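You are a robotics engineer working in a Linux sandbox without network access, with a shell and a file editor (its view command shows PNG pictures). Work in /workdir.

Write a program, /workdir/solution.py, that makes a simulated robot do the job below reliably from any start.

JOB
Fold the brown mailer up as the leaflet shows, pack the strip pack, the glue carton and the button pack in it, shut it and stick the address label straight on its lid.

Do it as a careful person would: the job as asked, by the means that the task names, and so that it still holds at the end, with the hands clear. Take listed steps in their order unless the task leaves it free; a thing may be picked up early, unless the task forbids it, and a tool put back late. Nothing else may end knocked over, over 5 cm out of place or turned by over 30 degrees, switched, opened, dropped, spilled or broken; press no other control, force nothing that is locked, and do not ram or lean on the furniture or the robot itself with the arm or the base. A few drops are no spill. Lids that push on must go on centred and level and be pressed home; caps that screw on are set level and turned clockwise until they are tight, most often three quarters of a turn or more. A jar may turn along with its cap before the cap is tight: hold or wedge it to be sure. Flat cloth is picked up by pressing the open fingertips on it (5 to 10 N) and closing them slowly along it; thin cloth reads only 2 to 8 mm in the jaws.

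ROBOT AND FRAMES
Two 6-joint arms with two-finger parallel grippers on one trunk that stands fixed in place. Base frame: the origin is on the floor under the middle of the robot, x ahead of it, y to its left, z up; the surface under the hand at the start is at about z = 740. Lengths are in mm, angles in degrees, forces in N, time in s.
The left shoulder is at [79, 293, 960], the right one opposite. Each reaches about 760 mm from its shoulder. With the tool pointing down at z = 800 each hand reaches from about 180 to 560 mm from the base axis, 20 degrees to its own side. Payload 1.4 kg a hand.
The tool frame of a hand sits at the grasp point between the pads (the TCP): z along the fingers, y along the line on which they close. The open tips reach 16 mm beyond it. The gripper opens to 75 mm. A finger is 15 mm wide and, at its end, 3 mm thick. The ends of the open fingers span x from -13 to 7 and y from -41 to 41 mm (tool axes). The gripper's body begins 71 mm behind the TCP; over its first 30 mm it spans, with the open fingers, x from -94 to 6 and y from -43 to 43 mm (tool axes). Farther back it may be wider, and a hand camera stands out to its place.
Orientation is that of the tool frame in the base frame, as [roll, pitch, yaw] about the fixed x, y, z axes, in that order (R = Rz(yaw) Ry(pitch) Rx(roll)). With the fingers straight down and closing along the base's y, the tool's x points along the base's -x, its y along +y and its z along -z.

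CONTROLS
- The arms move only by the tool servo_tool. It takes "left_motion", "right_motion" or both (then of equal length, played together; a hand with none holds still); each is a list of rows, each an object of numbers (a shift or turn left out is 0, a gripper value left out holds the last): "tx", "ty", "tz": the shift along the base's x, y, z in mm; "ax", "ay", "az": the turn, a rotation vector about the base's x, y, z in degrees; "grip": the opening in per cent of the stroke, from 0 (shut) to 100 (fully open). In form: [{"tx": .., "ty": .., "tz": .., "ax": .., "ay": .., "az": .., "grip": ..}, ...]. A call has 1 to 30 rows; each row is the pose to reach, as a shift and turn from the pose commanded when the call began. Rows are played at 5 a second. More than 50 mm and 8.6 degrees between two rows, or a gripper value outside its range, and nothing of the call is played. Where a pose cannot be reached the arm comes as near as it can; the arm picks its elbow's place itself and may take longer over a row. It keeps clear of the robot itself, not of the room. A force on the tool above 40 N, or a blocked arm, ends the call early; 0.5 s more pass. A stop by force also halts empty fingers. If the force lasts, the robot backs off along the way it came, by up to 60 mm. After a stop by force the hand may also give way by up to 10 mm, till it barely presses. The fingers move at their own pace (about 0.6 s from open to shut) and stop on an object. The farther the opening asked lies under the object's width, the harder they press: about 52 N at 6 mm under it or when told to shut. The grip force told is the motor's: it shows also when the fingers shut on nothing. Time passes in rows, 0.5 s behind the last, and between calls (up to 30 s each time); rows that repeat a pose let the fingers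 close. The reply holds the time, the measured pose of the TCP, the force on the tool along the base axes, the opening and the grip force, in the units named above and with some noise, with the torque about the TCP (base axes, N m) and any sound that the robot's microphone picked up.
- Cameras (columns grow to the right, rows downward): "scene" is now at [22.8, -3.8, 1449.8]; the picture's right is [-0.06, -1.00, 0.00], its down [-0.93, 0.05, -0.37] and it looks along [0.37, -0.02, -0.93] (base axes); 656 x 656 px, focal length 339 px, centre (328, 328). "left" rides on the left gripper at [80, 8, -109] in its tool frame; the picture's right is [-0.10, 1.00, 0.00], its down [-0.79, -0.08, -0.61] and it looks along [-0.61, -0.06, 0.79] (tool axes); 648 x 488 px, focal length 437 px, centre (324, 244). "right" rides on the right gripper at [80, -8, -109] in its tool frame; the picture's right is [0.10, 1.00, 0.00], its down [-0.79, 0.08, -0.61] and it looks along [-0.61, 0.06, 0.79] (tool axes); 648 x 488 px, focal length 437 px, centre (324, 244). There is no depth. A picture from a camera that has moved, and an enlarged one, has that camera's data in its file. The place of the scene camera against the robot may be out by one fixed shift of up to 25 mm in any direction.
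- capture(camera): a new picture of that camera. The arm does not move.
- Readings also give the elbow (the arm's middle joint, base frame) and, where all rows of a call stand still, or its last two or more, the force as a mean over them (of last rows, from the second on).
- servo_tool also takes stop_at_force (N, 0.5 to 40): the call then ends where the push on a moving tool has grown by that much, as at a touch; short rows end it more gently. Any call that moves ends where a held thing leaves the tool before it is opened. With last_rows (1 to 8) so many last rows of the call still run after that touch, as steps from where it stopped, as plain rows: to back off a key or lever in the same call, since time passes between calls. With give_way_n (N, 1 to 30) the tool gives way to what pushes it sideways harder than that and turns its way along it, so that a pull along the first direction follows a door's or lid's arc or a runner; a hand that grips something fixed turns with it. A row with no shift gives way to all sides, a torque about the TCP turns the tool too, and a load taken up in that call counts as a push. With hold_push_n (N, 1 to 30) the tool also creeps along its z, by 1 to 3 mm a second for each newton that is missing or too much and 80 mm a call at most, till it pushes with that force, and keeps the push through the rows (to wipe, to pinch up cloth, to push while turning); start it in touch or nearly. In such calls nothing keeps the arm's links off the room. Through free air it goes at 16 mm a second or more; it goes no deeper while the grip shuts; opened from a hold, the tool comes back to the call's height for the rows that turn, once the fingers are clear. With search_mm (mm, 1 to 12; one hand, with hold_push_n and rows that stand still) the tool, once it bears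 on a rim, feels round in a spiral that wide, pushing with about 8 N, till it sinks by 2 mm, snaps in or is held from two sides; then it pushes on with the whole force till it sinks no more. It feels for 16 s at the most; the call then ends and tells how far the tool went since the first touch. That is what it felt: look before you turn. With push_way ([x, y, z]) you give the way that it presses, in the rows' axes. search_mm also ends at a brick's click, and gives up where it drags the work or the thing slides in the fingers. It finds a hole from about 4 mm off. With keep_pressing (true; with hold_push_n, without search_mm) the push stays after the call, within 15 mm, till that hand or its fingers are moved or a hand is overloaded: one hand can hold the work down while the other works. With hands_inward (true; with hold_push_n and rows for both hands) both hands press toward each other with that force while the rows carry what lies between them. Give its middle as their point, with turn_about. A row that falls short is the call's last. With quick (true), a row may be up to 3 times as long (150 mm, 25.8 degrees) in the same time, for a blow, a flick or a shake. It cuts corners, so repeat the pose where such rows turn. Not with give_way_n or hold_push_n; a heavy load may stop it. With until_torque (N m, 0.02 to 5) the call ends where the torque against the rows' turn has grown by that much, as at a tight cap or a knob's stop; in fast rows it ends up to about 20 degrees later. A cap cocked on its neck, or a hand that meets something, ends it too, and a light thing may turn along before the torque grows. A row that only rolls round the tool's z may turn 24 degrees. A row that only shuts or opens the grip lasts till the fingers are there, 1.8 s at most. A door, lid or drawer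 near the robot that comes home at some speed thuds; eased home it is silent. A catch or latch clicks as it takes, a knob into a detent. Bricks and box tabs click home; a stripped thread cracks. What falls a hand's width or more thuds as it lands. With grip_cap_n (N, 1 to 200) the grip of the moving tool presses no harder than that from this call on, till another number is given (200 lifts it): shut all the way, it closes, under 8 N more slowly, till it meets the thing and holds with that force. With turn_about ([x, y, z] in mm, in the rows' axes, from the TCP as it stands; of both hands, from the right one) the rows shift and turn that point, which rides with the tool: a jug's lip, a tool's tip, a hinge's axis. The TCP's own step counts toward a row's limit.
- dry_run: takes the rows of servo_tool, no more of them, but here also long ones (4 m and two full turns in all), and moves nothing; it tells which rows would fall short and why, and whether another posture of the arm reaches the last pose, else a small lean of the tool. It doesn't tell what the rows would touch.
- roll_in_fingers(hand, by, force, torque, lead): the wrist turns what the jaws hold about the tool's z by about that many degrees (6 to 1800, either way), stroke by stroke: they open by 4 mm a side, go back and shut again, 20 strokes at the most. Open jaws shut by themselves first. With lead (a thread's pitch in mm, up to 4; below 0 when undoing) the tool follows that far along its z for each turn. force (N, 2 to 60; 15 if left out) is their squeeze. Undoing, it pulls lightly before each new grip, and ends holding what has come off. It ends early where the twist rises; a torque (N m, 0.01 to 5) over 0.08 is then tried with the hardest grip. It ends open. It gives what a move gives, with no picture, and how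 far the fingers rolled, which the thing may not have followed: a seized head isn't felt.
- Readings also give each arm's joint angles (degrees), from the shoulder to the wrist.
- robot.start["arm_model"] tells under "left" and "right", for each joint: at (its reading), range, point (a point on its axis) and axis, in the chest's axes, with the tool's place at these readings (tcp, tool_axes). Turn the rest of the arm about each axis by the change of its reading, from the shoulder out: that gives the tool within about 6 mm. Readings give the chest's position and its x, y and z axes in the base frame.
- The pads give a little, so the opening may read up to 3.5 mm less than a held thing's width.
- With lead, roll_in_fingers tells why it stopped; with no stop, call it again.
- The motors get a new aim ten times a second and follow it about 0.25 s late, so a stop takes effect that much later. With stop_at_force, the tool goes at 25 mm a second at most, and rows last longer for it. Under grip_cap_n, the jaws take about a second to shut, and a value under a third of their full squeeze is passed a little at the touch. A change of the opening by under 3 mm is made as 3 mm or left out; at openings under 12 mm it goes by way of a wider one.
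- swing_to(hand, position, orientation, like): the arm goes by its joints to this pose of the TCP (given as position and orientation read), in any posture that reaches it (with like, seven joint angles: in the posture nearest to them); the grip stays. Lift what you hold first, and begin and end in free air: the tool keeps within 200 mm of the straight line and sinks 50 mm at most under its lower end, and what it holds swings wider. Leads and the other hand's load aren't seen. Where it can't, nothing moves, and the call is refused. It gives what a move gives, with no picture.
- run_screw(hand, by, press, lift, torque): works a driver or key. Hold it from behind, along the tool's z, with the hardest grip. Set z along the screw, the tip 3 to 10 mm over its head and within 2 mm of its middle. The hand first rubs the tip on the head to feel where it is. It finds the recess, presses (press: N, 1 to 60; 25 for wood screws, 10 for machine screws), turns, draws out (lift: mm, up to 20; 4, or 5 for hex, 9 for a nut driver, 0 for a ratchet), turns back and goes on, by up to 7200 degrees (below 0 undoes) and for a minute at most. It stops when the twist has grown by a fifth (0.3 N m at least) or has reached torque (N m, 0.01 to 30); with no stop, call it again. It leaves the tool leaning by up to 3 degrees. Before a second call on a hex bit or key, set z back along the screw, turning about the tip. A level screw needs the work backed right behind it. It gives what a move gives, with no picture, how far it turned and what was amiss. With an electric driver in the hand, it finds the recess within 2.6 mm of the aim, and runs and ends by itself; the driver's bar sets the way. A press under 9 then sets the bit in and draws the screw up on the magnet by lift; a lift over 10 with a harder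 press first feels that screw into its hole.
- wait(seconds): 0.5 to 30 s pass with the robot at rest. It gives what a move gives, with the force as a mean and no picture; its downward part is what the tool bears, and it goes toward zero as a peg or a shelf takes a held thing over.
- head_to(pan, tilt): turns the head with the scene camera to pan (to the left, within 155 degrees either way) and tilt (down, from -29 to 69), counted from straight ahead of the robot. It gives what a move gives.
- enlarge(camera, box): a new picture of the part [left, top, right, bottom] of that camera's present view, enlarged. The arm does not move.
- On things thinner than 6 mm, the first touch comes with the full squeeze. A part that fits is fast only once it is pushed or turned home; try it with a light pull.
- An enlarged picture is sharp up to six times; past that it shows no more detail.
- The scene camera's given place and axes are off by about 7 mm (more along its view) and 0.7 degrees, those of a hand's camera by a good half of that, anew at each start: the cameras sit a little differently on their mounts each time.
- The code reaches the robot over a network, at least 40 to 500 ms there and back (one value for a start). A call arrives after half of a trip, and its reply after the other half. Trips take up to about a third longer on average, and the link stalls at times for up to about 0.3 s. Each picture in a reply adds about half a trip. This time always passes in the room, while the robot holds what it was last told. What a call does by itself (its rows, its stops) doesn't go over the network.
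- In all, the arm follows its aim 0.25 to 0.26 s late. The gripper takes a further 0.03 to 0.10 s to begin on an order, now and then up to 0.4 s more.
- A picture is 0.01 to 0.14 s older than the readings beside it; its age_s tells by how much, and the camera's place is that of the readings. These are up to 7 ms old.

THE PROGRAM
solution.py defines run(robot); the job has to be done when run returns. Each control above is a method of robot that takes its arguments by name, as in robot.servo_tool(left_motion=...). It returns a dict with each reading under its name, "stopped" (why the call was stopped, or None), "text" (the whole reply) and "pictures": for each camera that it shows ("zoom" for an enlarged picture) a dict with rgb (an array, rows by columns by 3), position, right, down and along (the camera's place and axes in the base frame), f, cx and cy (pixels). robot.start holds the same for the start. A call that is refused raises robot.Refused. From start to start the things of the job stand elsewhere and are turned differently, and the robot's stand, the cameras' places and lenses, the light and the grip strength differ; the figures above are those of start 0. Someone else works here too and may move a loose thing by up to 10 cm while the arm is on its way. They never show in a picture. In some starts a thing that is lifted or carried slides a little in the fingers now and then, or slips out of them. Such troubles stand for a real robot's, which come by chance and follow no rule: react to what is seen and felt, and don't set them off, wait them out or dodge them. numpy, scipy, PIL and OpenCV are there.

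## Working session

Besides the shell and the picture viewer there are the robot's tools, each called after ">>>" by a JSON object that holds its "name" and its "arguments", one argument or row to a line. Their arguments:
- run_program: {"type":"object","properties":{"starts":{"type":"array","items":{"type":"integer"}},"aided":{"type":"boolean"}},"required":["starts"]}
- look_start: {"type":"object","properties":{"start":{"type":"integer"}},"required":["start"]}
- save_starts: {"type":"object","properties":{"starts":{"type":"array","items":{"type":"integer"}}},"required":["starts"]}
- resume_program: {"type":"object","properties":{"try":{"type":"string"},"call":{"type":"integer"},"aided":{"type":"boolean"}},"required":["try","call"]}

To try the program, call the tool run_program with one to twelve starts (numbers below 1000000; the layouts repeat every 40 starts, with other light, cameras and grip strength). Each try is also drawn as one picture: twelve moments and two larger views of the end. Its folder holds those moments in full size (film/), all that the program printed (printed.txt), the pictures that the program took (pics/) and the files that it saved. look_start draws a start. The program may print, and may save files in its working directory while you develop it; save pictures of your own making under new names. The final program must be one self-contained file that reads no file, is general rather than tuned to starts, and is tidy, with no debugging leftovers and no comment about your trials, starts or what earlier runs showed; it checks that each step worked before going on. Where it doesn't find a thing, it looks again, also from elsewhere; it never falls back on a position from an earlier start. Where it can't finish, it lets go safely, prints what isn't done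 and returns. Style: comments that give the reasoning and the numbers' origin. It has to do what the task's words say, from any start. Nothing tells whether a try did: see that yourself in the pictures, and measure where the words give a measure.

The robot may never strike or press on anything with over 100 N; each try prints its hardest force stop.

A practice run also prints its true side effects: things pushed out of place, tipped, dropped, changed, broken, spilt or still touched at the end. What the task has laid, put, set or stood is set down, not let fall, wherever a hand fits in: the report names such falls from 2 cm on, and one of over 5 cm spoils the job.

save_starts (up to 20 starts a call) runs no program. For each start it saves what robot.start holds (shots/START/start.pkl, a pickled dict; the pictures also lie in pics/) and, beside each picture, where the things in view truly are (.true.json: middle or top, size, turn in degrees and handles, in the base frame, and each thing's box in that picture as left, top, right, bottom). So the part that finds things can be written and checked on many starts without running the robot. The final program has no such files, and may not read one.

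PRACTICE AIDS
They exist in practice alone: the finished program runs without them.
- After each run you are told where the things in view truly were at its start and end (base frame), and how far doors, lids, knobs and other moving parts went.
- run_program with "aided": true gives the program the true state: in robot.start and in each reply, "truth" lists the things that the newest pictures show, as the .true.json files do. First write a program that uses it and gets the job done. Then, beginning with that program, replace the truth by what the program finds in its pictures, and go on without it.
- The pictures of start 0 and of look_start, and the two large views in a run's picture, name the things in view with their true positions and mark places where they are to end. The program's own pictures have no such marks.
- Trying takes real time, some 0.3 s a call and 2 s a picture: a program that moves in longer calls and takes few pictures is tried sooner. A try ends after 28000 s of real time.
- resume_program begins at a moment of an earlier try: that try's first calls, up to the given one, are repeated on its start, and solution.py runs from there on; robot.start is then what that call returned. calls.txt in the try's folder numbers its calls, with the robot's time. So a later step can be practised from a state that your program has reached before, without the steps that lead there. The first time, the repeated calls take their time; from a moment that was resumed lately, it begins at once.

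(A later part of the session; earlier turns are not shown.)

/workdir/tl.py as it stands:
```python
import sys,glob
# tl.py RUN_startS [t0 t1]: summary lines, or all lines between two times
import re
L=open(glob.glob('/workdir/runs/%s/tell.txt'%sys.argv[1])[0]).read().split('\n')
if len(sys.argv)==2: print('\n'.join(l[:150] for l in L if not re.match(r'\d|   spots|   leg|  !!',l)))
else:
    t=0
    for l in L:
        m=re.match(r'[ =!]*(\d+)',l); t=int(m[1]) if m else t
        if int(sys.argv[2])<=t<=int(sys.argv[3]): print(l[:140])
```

```bash
cd /workdir && python3 tl.py 073_start36 
```

```text
   156 [365.5  -6.5   6.3]  
   209 [366.6   4.    5.9]  
== 209.4 Folding back (-1, 8) (11, 10)
   251 [366.6   3.7   5.9] back=5 
== 251.4 Folding back (-1, 8) (6,)
   294 [370.6   3.6   5.9] back=16 
   331 [339.8  29.6   4.8]  
== 330.8 Folding front (-1, (10, -28), 0) (-4, 14)
   372 [341.8  29.6   4.2] front=20 
== 371.8 Folding back (-1, (15, -45), 20, 4) (1,)
   468 [324.8  31.8  11.7] Rbe=-14 back=86 Lbe=-14 Rwin=-5 
   508 [371.8  31.3  13.9] back=82 
== 507.9 Folding front (-1, (10, 75), 72) (-26, 18)
   562 [379.8  30.3  17.8] front=74 
== 562.2 Folding ('back ear', 1) (1, 'back') (6,)
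   605 [379.8  30.3  17.8] back=72 Lbe=86 
   635 [381.9  30.1  17.2]  
   662 [381.8  30.4  16.6]  
== 662.2 Folding ('front ear', 1) (1, 'front') (-32, 8)
Folding ('front ear', 1): the left arm cannot reach its work
    670.1  [[0, -1, -1, 1, -1, 1], [0, 6, 4, 5, 4, -1], [1, -1, -4], [-3, -1, 22]] []
   678 [382.9  29.   16.7] Lfe=0 
   707 [381.9  39.1  13.4]  
== 707.3 Folding ('front ear', 1) (1, 'front') (-24, 11)
   753 [381.9  39.1  13.4] front=65 Lfe=87 
== 753.0 Folding ('back ear', -1) (-1, 'back') (16,)
   800 [379.9  39.3  13.9] front=74 Rbe=85 back=67 
== 799.5 Folding ('front ear', -1) (-1, 'front') (19,)
   847 [379.9  39.4  14.4] Rfe=89 
== 847.1 Folding back (1,) (11,)
   884 [379.9  39.3  13.9] Rfe=81 back=87 
   937 [432.5 -12.3  17.2] Rfe=74 back=81 
   967 [433.4 -12.2  17.8] Rbe=77 
   996 [433.5 -12.3  17.2]  
   1026 [458.6 -31.5  20.8]  
   1054 [471.1 -48.2  21.2]  
== 1054.1 Rolling a side wall (1, (78, 28), -40, 8) (-21, 16)
   1095 [466.4 -50.5  20.8] Lout=38 Linn=9 Ltop=34 
   1137 [329.6 315.6   1.4] Rfe=70 front=80 back=80 Lout=77 Linn=98 Ltop=12 
Rolling a side wall: an arm was stopped on its way
    1160.1 stopped in row 6 (right hand): the arm was blocked; the commanded pose is n [[0, 3, 4, 11, 0, 0], [0, 5, 2, 2, 1, 1], [1, 0, 0], [0, 0, -4]
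   1176 [293.2 305.2 -58.9] back=83 Lout=51 Linn=64 Ltop=14 
Rolling a side wall: the hands cannot reach the mailer to slide it
    1175.6  [[1, 2, -3, 1, 2, 2], [-4, 4, 3, -2, -2, -4], [-5, -3, -3], [5, -2, 4]] []
   1186 [293.2 305.2 -58.9] Lout=51 Linn=64 Ltop=14 
Rolling a side wall: the hands cannot reach the mailer to slide it
    1185.7  [[1, 2, -2, 1, 2, 2], [-4, 4, 3, -2, -2, -4], [-5, -3, -3], [6, 0, 3]] []
   1196 [293.2 305.2 -58.9] Lout=51 Linn=64 Ltop=14 
FAILED Failed('Rolling a side wall did not work') [1613, 1495, 1475, 398]
```

```bash
cd /workdir && python3 tl.py 073_start36 209 294 | cut -c1-120; python3 tl.py 073_start36 331 372;  python3 tl.py 073_start36 508 562; python3 tl.py 073_start36 1054 1137
```

```text
   209 [366.6   4.    5.9]  
   leg [365.5   8.5   6.3] [366.6   4.    5.9]
== 209.4 Folding back (-1, 8) (11, 10)
216 hold [-8.3 -0.4  0.7] F26 box[366.    9.7   6.4   0. ]
226 push [ 4.1 -2.1  2.8] F23
229 up [ 4.2 -3.  -3.8] F22 box[367.8   9.8   6.3  12. ] back=12 front=6
232 up [ 1.1 -3.1 -4.1] F23 box[374.2  10.4   6.4  28. ] back=28 front=8
235 up [ 55.2  12.9 -11.6] F24 box[366.    9.4   6.4   5. ] back=5 front=0
239 off  F27
   251 [366.6   3.7   5.9] back=5 
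== 251.4 Folding back (-1, 8) (6,)
260 hold [-11.4   1.5  -1.6] F28
269 push [ 5.5 -4.4  2.9] F25 box[366.    9.4   6.4   2. ] back=2
272 up [ 6.9 -3.7 -1.5] F24 box[369.2   9.8   6.3  17. ] back=17 Lout=2
275 up [ 7.  -2.9 -1.1] F24 box[377.6  10.4   6.6  33. ] back=33 front=6 Rout=2
278 up [ 7.6 -0.8 -2.3] F24 box[389.2  11.2   6.6  48. ] back=48
282 off  F27 box[369.8   9.2   6.3  16. ] back=16 front=1
   294 [370.6   3.6   5.9] back=16 
   spots [   0.   150.     2.8  -30.  -150.     2.8] 34
   331 [339.8  29.6   4.8]  
   leg [340.6  33.6   5.9] [339.8  29.6   4.8]
340 hold [-2.2  8.2  0.4] F29 box[338.6  35.2   4.9   0. ] Lout=0 Rout=0
348 under [-0.2 -0.3  2.9] F29
354 tip [ 2.9 -0.7  5.2] F30 box[304.8  33.    4.8  61. ] front=61 Rwin=6 lid=4 Lout=2 back=41 Rout=3
358 down [-1.3 -3.7 -1.6] F29 box[335.2  35.    4.7  19. ] front=19 Rwin=2 lid=1 back=22
360 out [-0.3 -1.7 -6.5] F30 box[338.2  35.    4.7   9. ] front=9 back=16
364 free [-3.  -1.4 -6.4] box[341.   35.    4.7  12. ] front=20 Lout=0 Rout=0 back=12
   372 [341.8  29.6   4.2] front=20 
== 371.8 Folding back (-1, (15, -45), 20, 4) (1,)
   508 [371.8  31.3  13.9] back=82 
   leg [384.8  31.8  15.7] [371.8  31.3  13.9]
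519 hold [-8.3  9.3 -1.7] F27 box[371.4  37.1  14.7   0. ] back=82
528 push [ 4.3 -1.   5.7] F27 front=24
530 load 3.3 [ 3.  -0.6  2.2] F29 front=32
532 load 2.7 [6.8 0.7 3.3] F30 box[372.4  37.4  15.2   0. ] front=51
533 load 2.6 [ 1.4  0.5 -0.8] F29 box[374.  37.  16.   0.] front=59
535 load 3.0 [-4.5 -0.4 -2.4] F28 box[376.6  36.4  17.    0. ] front=67
537 load 3.9 [-7.7 -0.3 -3.1] F28 box[378.2  36.   17.7   0. ] front=76
538 load 6.5 [-13.2  -0.2  -4.3] F29 front=84
540 load 6.7 [-3.5  1.1 -2.9] F28 front=116 Rbe=-14
542 load 9.0 [-5.8  1.   0.9] F27 front=130
543 load 9.0 [-12.1   2.    8.3] F28
544 load 9.0 [-12.1   2.    8.3] F27
548 back [-1.3 -0.7 -1.2] F30 front=74
552 free 
   562 [379.8  30.3  17.8] front=74 
== 562.2 Folding ('back ear', 1) (1, 'back') (6,)
   1054 [471.1 -48.2  21.2]  
   leg [469.9 -50.7  21.9] [471.1 -48.2  21.2]
== 1054.1 Rolling a side wall (1, (78, 28), -40, 8) (-21, 16)
1063 gripped 2.4 [ 1.6 -2.4 -0.2] box[472.  -41.1  21.8   0. ] Rfe=74 front=74 Rbe=77 back=79
1066 tipped [15.2 -2.6 -2.9] box[490.7 -35.1  21.9  15. ] front=89 back=77
1074 under [-0.6  1.9  0.4] box[496.4 -35.8  21.8  14. ]
1078 down [-6.2 -5.2 -2.7] F15 box[467.8 -43.9  20.5   0. ] Linn=3 Ltop=3 Lout=6
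1079 load 0.3 [ 3.7 -5.7  4. ] F13 Linn=8 Ltop=9 Lout=19
1081 load 0.2 [ 3.  -2.6 -0.8] F13 Lout=38
1082 load 0.6 [ 1.1  3.6 -1.1] F12 box[466.7 -43.9  21.3   0. ] Lout=51
1084 load 0.7 [ 1.9  1.9 -0.2] F13 Lout=68
1085 load 1.0 [2.  2.4 1.1] F14 Linn=6 Ltop=7 Lfe=89 Lout=85 Lbe=88
1087 load 3.0 [ 1.  -2.1  1.9] F12 Linn=13 Ltop=15 Lout=90 Lbe=91
1088 load 2.9 [ 1.1 -1.7  0.8] F11 Ltop=34 Lbe=94
1090 load 3.1 [ 1.2 -0.3  1.2] F12 Ltop=51 Lbe=97
1091 load 3.9 [1.2 1.  2.3] F12 Linn=20 Ltop=57
1094 eased [ -1.8   7.4 -10.2] F13 Linn=9 Ltop=34 Lout=38 Lfe=87 Lbe=86
1095 off [ 0.4 -2.7  3.2] F13
   1095 [466.4 -50.5  20.8] Lout=38 Linn=9 Ltop=34 
1102 beside [-0.1  2.5 -3.3] F13
1106 v90 [ 1.  -3.4 -4.2] F11 Ltop=43 Linn=11 Lout=90 Lfe=90 Lbe=94
1109 v50 [ 6.8 -7.4  6.6] F13 Linn=84 Ltop=37
1112 v101 [  9.1 -26.1  32.9] F12 Linn=119 Lout=87 Ltop=-8 Lbe=89
1114 gap 66.2 [  9.9 -25.8  32.6] F13
1116 f8 [  8.7 -24.9  21. ] F13 Linn=107 Ltop=10
1118 f14 [  3.  -22.8   3.8] F13 box[465.  -43.4  21.7   0. ] Ltop=15
1119 f20 [  1.6 -22.7   2.9] F12 Linn=103 Ltop=18
1122 open [  4.3 -24.3   5.3] F12 back=79
1125 out [ 11.5  12.4 -27.8] F13 box[429.2  -9.2  26.3  12. ] Linn=96 Lout=80 Ltop=15 Rout=10
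   1137 [329.6 315.6   1.4] Rfe=70 front=80 back=80 Lout=77 Linn=98 Ltop=12 
   spots [ -30.    60.     2.8    0.  -220.     2.8] 0
Rolling a side wall: an arm was stopped on its way
```

```bash
cd /workdir && ls && wc -l src/*.py dev/*.py
```

```text
an1.py
an3.py
an4.py
an5.py
cal.py
dev
dry.py
ed.py
film.py
fit0.py
fit1.py
fit2.py
geo.py
holdopt.py
lay.py
lk.py
mk.sh
mont.py
off.py
over.py
pics
pipe.py
plan.py
rect.py
rp.py
runs
scan.py
shots
side.py
smoke.py
smoke2.py
solution.py
src
start0
t1.py
t2.py
t3.py
t4.py
t5.py
t6.py
t7.py
tb.py
tl.py
tools_list.py
v
world.py
worlds.pkl
   164 src/a_geom.py
   154 src/b_arm.py
   217 src/c_rig.py
   289 src/d_see.py
   391 src/e_fold.py
   225 src/h_plan.py
    62 src/k_job.py
   107 src/x_dev.py
    22 dev/bot0.py
    75 dev/bot1.py
    68 dev/bot2.py
    17 dev/e1.py
    24 dev/e10.py
    14 dev/e11.py
    21 dev/e12.py
    21 dev/e2.py
    29 dev/e3.py
    14 dev/e4.py
    17 dev/e5.py
    18 dev/e6.py
    26 dev/e7.py
    17 dev/e8.py
    20 dev/e9.py
     4 dev/f1.py
    23 dev/f2.py
    44 dev/kin.py
    46 dev/model.py
     1 dev/par36.py
  2130 total
```

```bash
cd /workdir && cat src/a_geom.py src/b_arm.py
```

```text
import re
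from functools import partial
from itertools import product
import time

import cv2
import numpy as np
from scipy.ndimage import binary_dilation, binary_fill_holes, distance_transform_edt, label as label_patches
from scipy.optimize import least_squares
from scipy.spatial.transform import Rotation

inv, norm = np.linalg.inv, np.linalg.norm
SIDES = LEFT, RIGHT = 1, -1     # a hand is named by the sign of y on its side
TABLE = 740.0


class Failed(Exception):
    """A step did not work; the text says which."""


# ---------------------------------------------------------------- geometry (mm, degrees)

def turn(vector):
    return Rotation.from_rotvec(np.asarray(vector, float), degrees=True).as_matrix()


def turn_vector(matrix):
    return Rotation.from_matrix(matrix).as_rotvec(degrees=True)


def frame(origin=(0, 0, 0), axes=np.eye(3)):
    pose = np.eye(4)
    pose[:3, :3], pose[:3, 3] = axes, origin
    return pose


def flat(x, y, yaw, z=TABLE):
    return frame((x, y, z), turn((0, 0, yaw)))


def yaw_of(pose):
    return np.degrees(np.arctan2(pose[1, 0], pose[0, 0]))


def carry(pose, points):
    return np.asarray(points, float) @ pose[:3, :3].T + pose[:3, 3]


def unit(vector):
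    return np.asarray(vector, float) / norm(vector)


def cos(angle):
    return np.cos(np.radians(angle))


def sin(angle):
    return np.sin(np.radians(angle))


def span(start, end, step):
    return np.linspace(start, end, int(np.ceil(abs(end - start) / step)) + 1)


def blend(a, b, share):
    """The pose that lies this share of the way from a to b."""
    twist = turn_vector(b[:3, :3] @ a[:3, :3].T)
    return frame(a[:3, 3] + share * (b[:3, 3] - a[:3, 3]), turn(share * twist) @ a[:3, :3])


def rows_needed(a, b, step, twist):
    far = norm(b[:3, 3] - a[:3, 3]) / step
    return int(np.ceil(max(far, norm(turn_vector(b[:3, :3] @ a[:3, :3].T)) / twist, 0.1)))


CELL = 4.0      # mm between the points of a view from above
GRID = np.stack(np.meshgrid(np.arange(100, 1000, CELL), np.arange(-760, 760, CELL), indexing='ij'), 2)


def at_height(points, z):
    return np.concatenate([points, np.full((*np.shape(points)[:-1], 1), z)], -1)


def nudged(pose, change):
    return pose @ frame(change[:3], turn(change[3:]))


def on_map(values, points):
    cells = np.clip(np.round((points[..., :2] - GRID[0, 0]) / CELL), 0, np.array(values.shape) - 1)
    return values[tuple(np.moveaxis(cells.astype(int), -1, 0))]


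# ---------------------------------------------------------------- the mailer
# Its frame: origin on the table under the middle of the floor panel, u (x) toward the lid,
# v (y) to the left. The outlines are those of the flat blank, measured in the pictures.

CARD = 2.8
FLOOR_U, FLOOR_V = 66.5, 108.3


def both_halves(half):
    half = np.array(half, float)
    return np.vstack([half, (half * [1, -1])[::-1]])


def rectangle(length, width):
    return both_halves([(-length / 2, width / 2), (length / 2, width / 2)])


def blank():
    """name: (parent, a point of the crease, its axis, outline). Paired panels are (name, side)."""
    panels = {
        'floor': (None, None, None, both_halves([(-66.5, 108.3), (66.5, 108.3)])),
        'front': ('floor', (-66.5, 0), (0, 1), both_halves([(-139, 105), (-66.5, 105)])),
        'back': ('floor', (66.5, 0), (0, -1), both_halves([(66.5, 105), (139.6, 105)])),
        'lid': ('back', (139.6, 0), (0, -1), both_halves([(139.6, 97.6), (269.1, 97.6)])),
        'tuck': ('lid', (269.1, 0), (0, -1),
                 both_halves([(269.1, 93), (315, 93), (326, 90), (334, 82), (336.5, 71)]))}
    ear = np.array([(69.5, 105), (137.5, 105), (134.5, 142), (121.5, 166), (73, 166), (69.5, 163)])
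    wing = [(142, 97.6), (263, 97.6), (240, 161.5), (195, 161.5), (172, 145), (157, 131),
            (148, 119), (143.5, 108)]
    for s in (LEFT, RIGHT):
        for name, parent, crease, outline in (
                ('front ear', 'front', 105, ear * [-1, 1]), ('back ear', 'back', 105, ear),
                ('wing', 'lid', 97.6, wing),
                ('outer', 'floor', 108.3, [(-68, 108.3), (68, 108.3), (68, 181.3), (-68, 181.3)]),
                ('top', ('outer', s), 181.3, [(-64, 181.3), (64, 181.3), (64, 188.2), (-64, 188.2)]),
                ('inner', ('top', s), 188.2, [(-64, 188.2), (64, 188.2), (61.3, 258), (-61.3, 258)])):
            panels[name, s] = (parent, (0, s * crease), (s, 0), np.array(outline, float) * [1, s])
    return panels


PANELS = blank()


def crease(name, angle):
    """The motion that folds a panel of the flat blank by this angle."""
    _, point, axis, _ = PANELS[name]
    pivot, fold = np.array([*point, CARD / 2]), turn(np.array([*axis, 0]) * angle)
    return frame(pivot - fold @ pivot, fold)


def panel_frames(pose, angles):
    # With its back crease bent a little the blank may rest on its lid, the floor tilted up.
    frames = {'floor': pose @ crease('back', -angles.get('tilt', 0))}
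    for name, (parent, *_) in PANELS.items():
        if parent:
            frames[name] = frames[parent] @ crease(name, angles.get(name, 0))
    return frames


def outward(outline):
    """Unit normals of a convex outline's edges, pointing out."""
    along = np.roll(outline, -1, 0) - outline
    normals = along[:, ::-1] * [1, -1] / norm(along, axis=1)[:, None]
    return normals * np.sign(np.sum(normals * (outline - outline.mean(0)), 1))[:, None]


def slab_distance(pose, outline, thickness, points):
    """From points to a convex outline that is thickened along its frame's z (never too large)."""
    local, normals = carry(inv(pose), points), outward(outline)
    beside = (local[..., :2] @ normals.T - np.sum(normals * outline, 1)).max(-1)
    above = np.abs(local[..., 2] - thickness / 2) - thickness / 2
    return np.hypot(np.maximum(beside, 0), np.maximum(above, 0))


# ---------------------------------------------------------------- one arm

JOINTS = [0, 1, 3, 4, 5, 6]     # the third of the seven readings is no joint
TIP = 16.0                      # the fingertips lie this far beyond the TCP
# Friction makes each joint trail its command by this much (measured in free moves).
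LAG = np.array([0.35, 1.3, 0.95, 1.15, 1.1, 0.85])
# N m per radian with which the joints pull toward their command.
STIFFNESS = np.array([80, 80, 80, 10, 10, 10.0])


def hand_balls(gap):
    """Balls (x, y, z, radius) in the tool frame that cover the gripper and its camera."""
    balls = [(x, y, -63, 14) for x in (-82, -57, -31, -6) for y in (-32, -11, 11, 32)]
    balls += [(-44, 0, -95, 32), (-44, 0, -125, 32), (-80, 0, -90, 20), (-44, 0, -166, 40),
              (80, 0, -115, 20), (45, 0, -115, 9), (15, 0, -115, 9)]
    # A finger is a wedge: straight on the camera's side, sloping at 45 degrees on the other.
    for z, back, thick, count in ((14, -4, 2.5, 2), (6, -12, 4, 2), (-4, -22, 7, 3),
                                  (-14, -33, 12, 3), (-26, -48, 17, 3), (-41, -85, 24, 4)):
        balls += [(x, side * (gap + thick) / 2, z, thick / 2) for side in (1, -1)
                  for x in np.linspace(back + thick / 2, 7 - thick / 2, count)]
    return np.array(balls, float)


class Arm:
    """Kinematics of one arm, for many postures at once, as it is read and as it truly stands."""

    def __init__(self, side, start):
        self.name = 'left' if side == LEFT else 'right'
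        model, chest = start['arm_model'][self.name], np.array(start['chest position'])
        self.zero = np.array(model['at'])[JOINTS]
        self.limits = np.array(model['range'])[JOINTS].T
        self.points = np.array(model['point'])[JOINTS] + chest
        self.axes = np.array([unit(model['axis'][j]) for j in JOINTS])
        self.home = frame(model['tcp'] + chest, turn(turn_vector(np.array(model['tool_axes']).T)))
        # Rows: joint offsets, sag per N m of weight, shift and turn of the foot and of the camera.
        self.error = np.zeros((4, 6))
        self.gap = start[self.name + '_finger_gap']
        self.resync(start)

    def joints(self, reading):
        return np.array(reading[self.name + '_joint angles'])[JOINTS]

    def resync(self, reading):
        """Take the command to be where the arm stands."""
        self.aim = self.ordered = self.joints(reading)
        self.drag = np.zeros(6)
        self.command = self.nominal(self.aim)[0][0]

    def nominal(self, q):
        """Tool poses, joint points and joint axes by the robot's own model."""
        q = np.atleast_2d(q)
        spin, shift = np.tile(np.eye(3), (len(q), 1, 1)), np.zeros((len(q), 3))
        points, axes = [], []
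        for point, axis, angle in zip(self.points, self.axes, (q - self.zero).T):
            points.append(spin @ point + shift)
            axes.append(spin @ axis)
            skew = np.cross(np.eye(3), axis)
            spin = spin @ (np.eye(3) + sin(angle)[:, None, None] * skew
                           + (1 - cos(angle))[:, None, None] * (skew @ skew))
            shift = points[-1] - spin @ point
        poses = np.tile(np.eye(4), (len(q), 1, 1))
        poses[:, :3, :3], poses[:, :3, 3] = spin, shift
        return poses @ self.home, np.stack(points, 1), np.stack(axes, 1)

    def true(self, q, error=None):
        """The same with the calibrated errors."""
        offset, sag, foot = (self.error if error is None else error)[:3]
        poses, points, axes = self.nominal(q)
        # Rough masses (kg) of the links beyond each joint: only the load's shape matters.
        centres = [points[:, 1:3].mean(1), points[:, 2:4].mean(1), points[:, 4], points[:, 5],
                   (poses @ [-35, 0, -100, 1])[:, :3]]
        weight = np.zeros((len(poses), 6))
        for last, (mass, centre) in enumerate(zip((1.2, 0.9, 0.45, 0.4, 0.75), centres), 2):
            lever = np.cross(axes[:, :last], centre[:, None] - points[:, :last])
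            weight[:, :last] -= 9.81e-3 * mass * lever[..., 2]
        poses, points, axes = self.nominal(q + offset + sag * weight)
        base = frame(self.points[0] + foot[:3], turn(foot[3:])) @ frame(-self.points[0])
        return base @ poses, carry(base, points), axes @ base[:3, :3].T

    def camera(self, q, given, error=None):
        """The true pose of the hand's camera, from the one that comes with its picture."""
        error = self.error if error is None else error
        return nudged(np.squeeze(self.true(q, error)[0] @ inv(self.nominal(q)[0])) @ given, error[3])

    def solve(self, goals):
        """Joint readings at which the tool truly has these poses, and by how much it misses."""
        goals = np.array(goals)
        out = goals[:, :2, 3] - self.points[0, :2]
        q = np.tile([0, 35, 90, 50, 90, 0.0], (len(goals), 1))
        q[:, 0] = -np.degrees(np.arctan2(out[:, 1], out[:, 0]))
        short, busy = np.full(len(q), np.inf), np.arange(len(q))
        for _ in range(30):
            poses, points, axes = self.true(q[busy])
            twist = turn_vector(goals[busy, :3, :3] @ poses[:, :3, :3].transpose(0, 2, 1))
            # A degree of twist counts like 3 mm.
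            miss = np.hstack([goals[busy, :3, 3] - poses[:, :3, 3], 3 * twist])
            slope = np.concatenate([np.radians(np.cross(axes, poses[:, None, :3, 3] - points)),
                                    3 * axes], 2)
            step = np.linalg.solve(slope @ slope.transpose(0, 2, 1) + 0.02 * np.eye(6),
                                   slope @ miss[..., None])[..., 0]
            step /= np.maximum(1, np.abs(step).max(1, keepdims=True) / 30)
            moved = np.clip(q[busy] + step, self.limits[0] + 3, self.limits[1] - 3) - q[busy]
            q[busy], short[busy] = q[busy] + moved, norm(miss, axis=1)
            busy = busy[np.abs(moved).max(1) > 0.05]
            if not len(busy):
                break
        return q, short

    def balls(self, q, gap, as_read=False):
        """Centres (postures, balls, 3) and radii of balls round hand, wrist and both long links."""
        poses, points, axes = self.nominal(q) if as_read else self.true(q)
        hand = hand_balls(gap)
        motor = points[:, 4] - 27 * axes[:, 4]
        links = [points[:, j] + share * (points[:, j - 1] - points[:, j])
                 for j in (3, 2) for share in (0, 0.2, 0.4, 0.6, 0.8)]
        centres = hand[:, :3] @ poses[:, :3, :3].transpose(0, 2, 1) + poses[:, None, :3, 3]
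        centres = np.concatenate([centres, np.stack([points[:, 4], motor, *links], 1)], 1)
        return centres, np.r_[hand[:, 3], 38, 40, [45] * len(links)]

    def levers(self, q):
        """Metres that the fingertips move for a radian of each joint, and the joints' axes."""
        poses, points, axes = self.nominal(q)
        return np.cross(axes, (poses @ [0, 0, TIP, 1])[:, None, :3] - points) / 1000, axes

    def give(self, way):
        """Millimetres by which a newton along this direction holds the fingertips back."""
        return 1000 * np.sum((self.levers(self.aim)[0] @ way) ** 2 / STIFFNESS)

    def wind(self, q, force):
        """How far the joints' commands must lie beyond q for the fingertips to push with force."""
        levers, axes = self.levers(q)
        wind = np.degrees(np.sum(levers * np.reshape(force, (-1, 1, 3)), 2) / STIFFNESS)
        # A tool that stands some 25 degrees off its command counts as blocked.
        return wind / np.maximum(1, norm(wind[:, None] @ axes, axis=2) / 21)

    def order(self, q, force):
        """The pose to command so that the joints come to q and the fingertips push with force."""
        # A joint that has moved 0.1 degrees one way is sliding that way against its friction.
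        self.drag = np.clip(self.drag + (q - self.aim) / 0.1, -1, 1)
        self.aim = q
        self.ordered = np.clip(q + LAG * self.drag + self.wind(q, force)[0],
                               self.limits[0] + 0.3, self.limits[1] - 0.3)
        return self.nominal(self.ordered)[0][0]

    def row(self, pose, gap):
        """The row of servo_tool that commands this pose."""
        change = np.r_[pose[:3, 3] - self.command[:3, 3],
                       turn_vector(pose[:3, :3] @ self.command[:3, :3].T)]
        row = dict(zip(('tx', 'ty', 'tz', 'ax', 'ay', 'az'), change.tolist()))
        if gap is not None:
            row['grip'] = float(np.clip(gap / 0.75, 0, 100))
        return row
```

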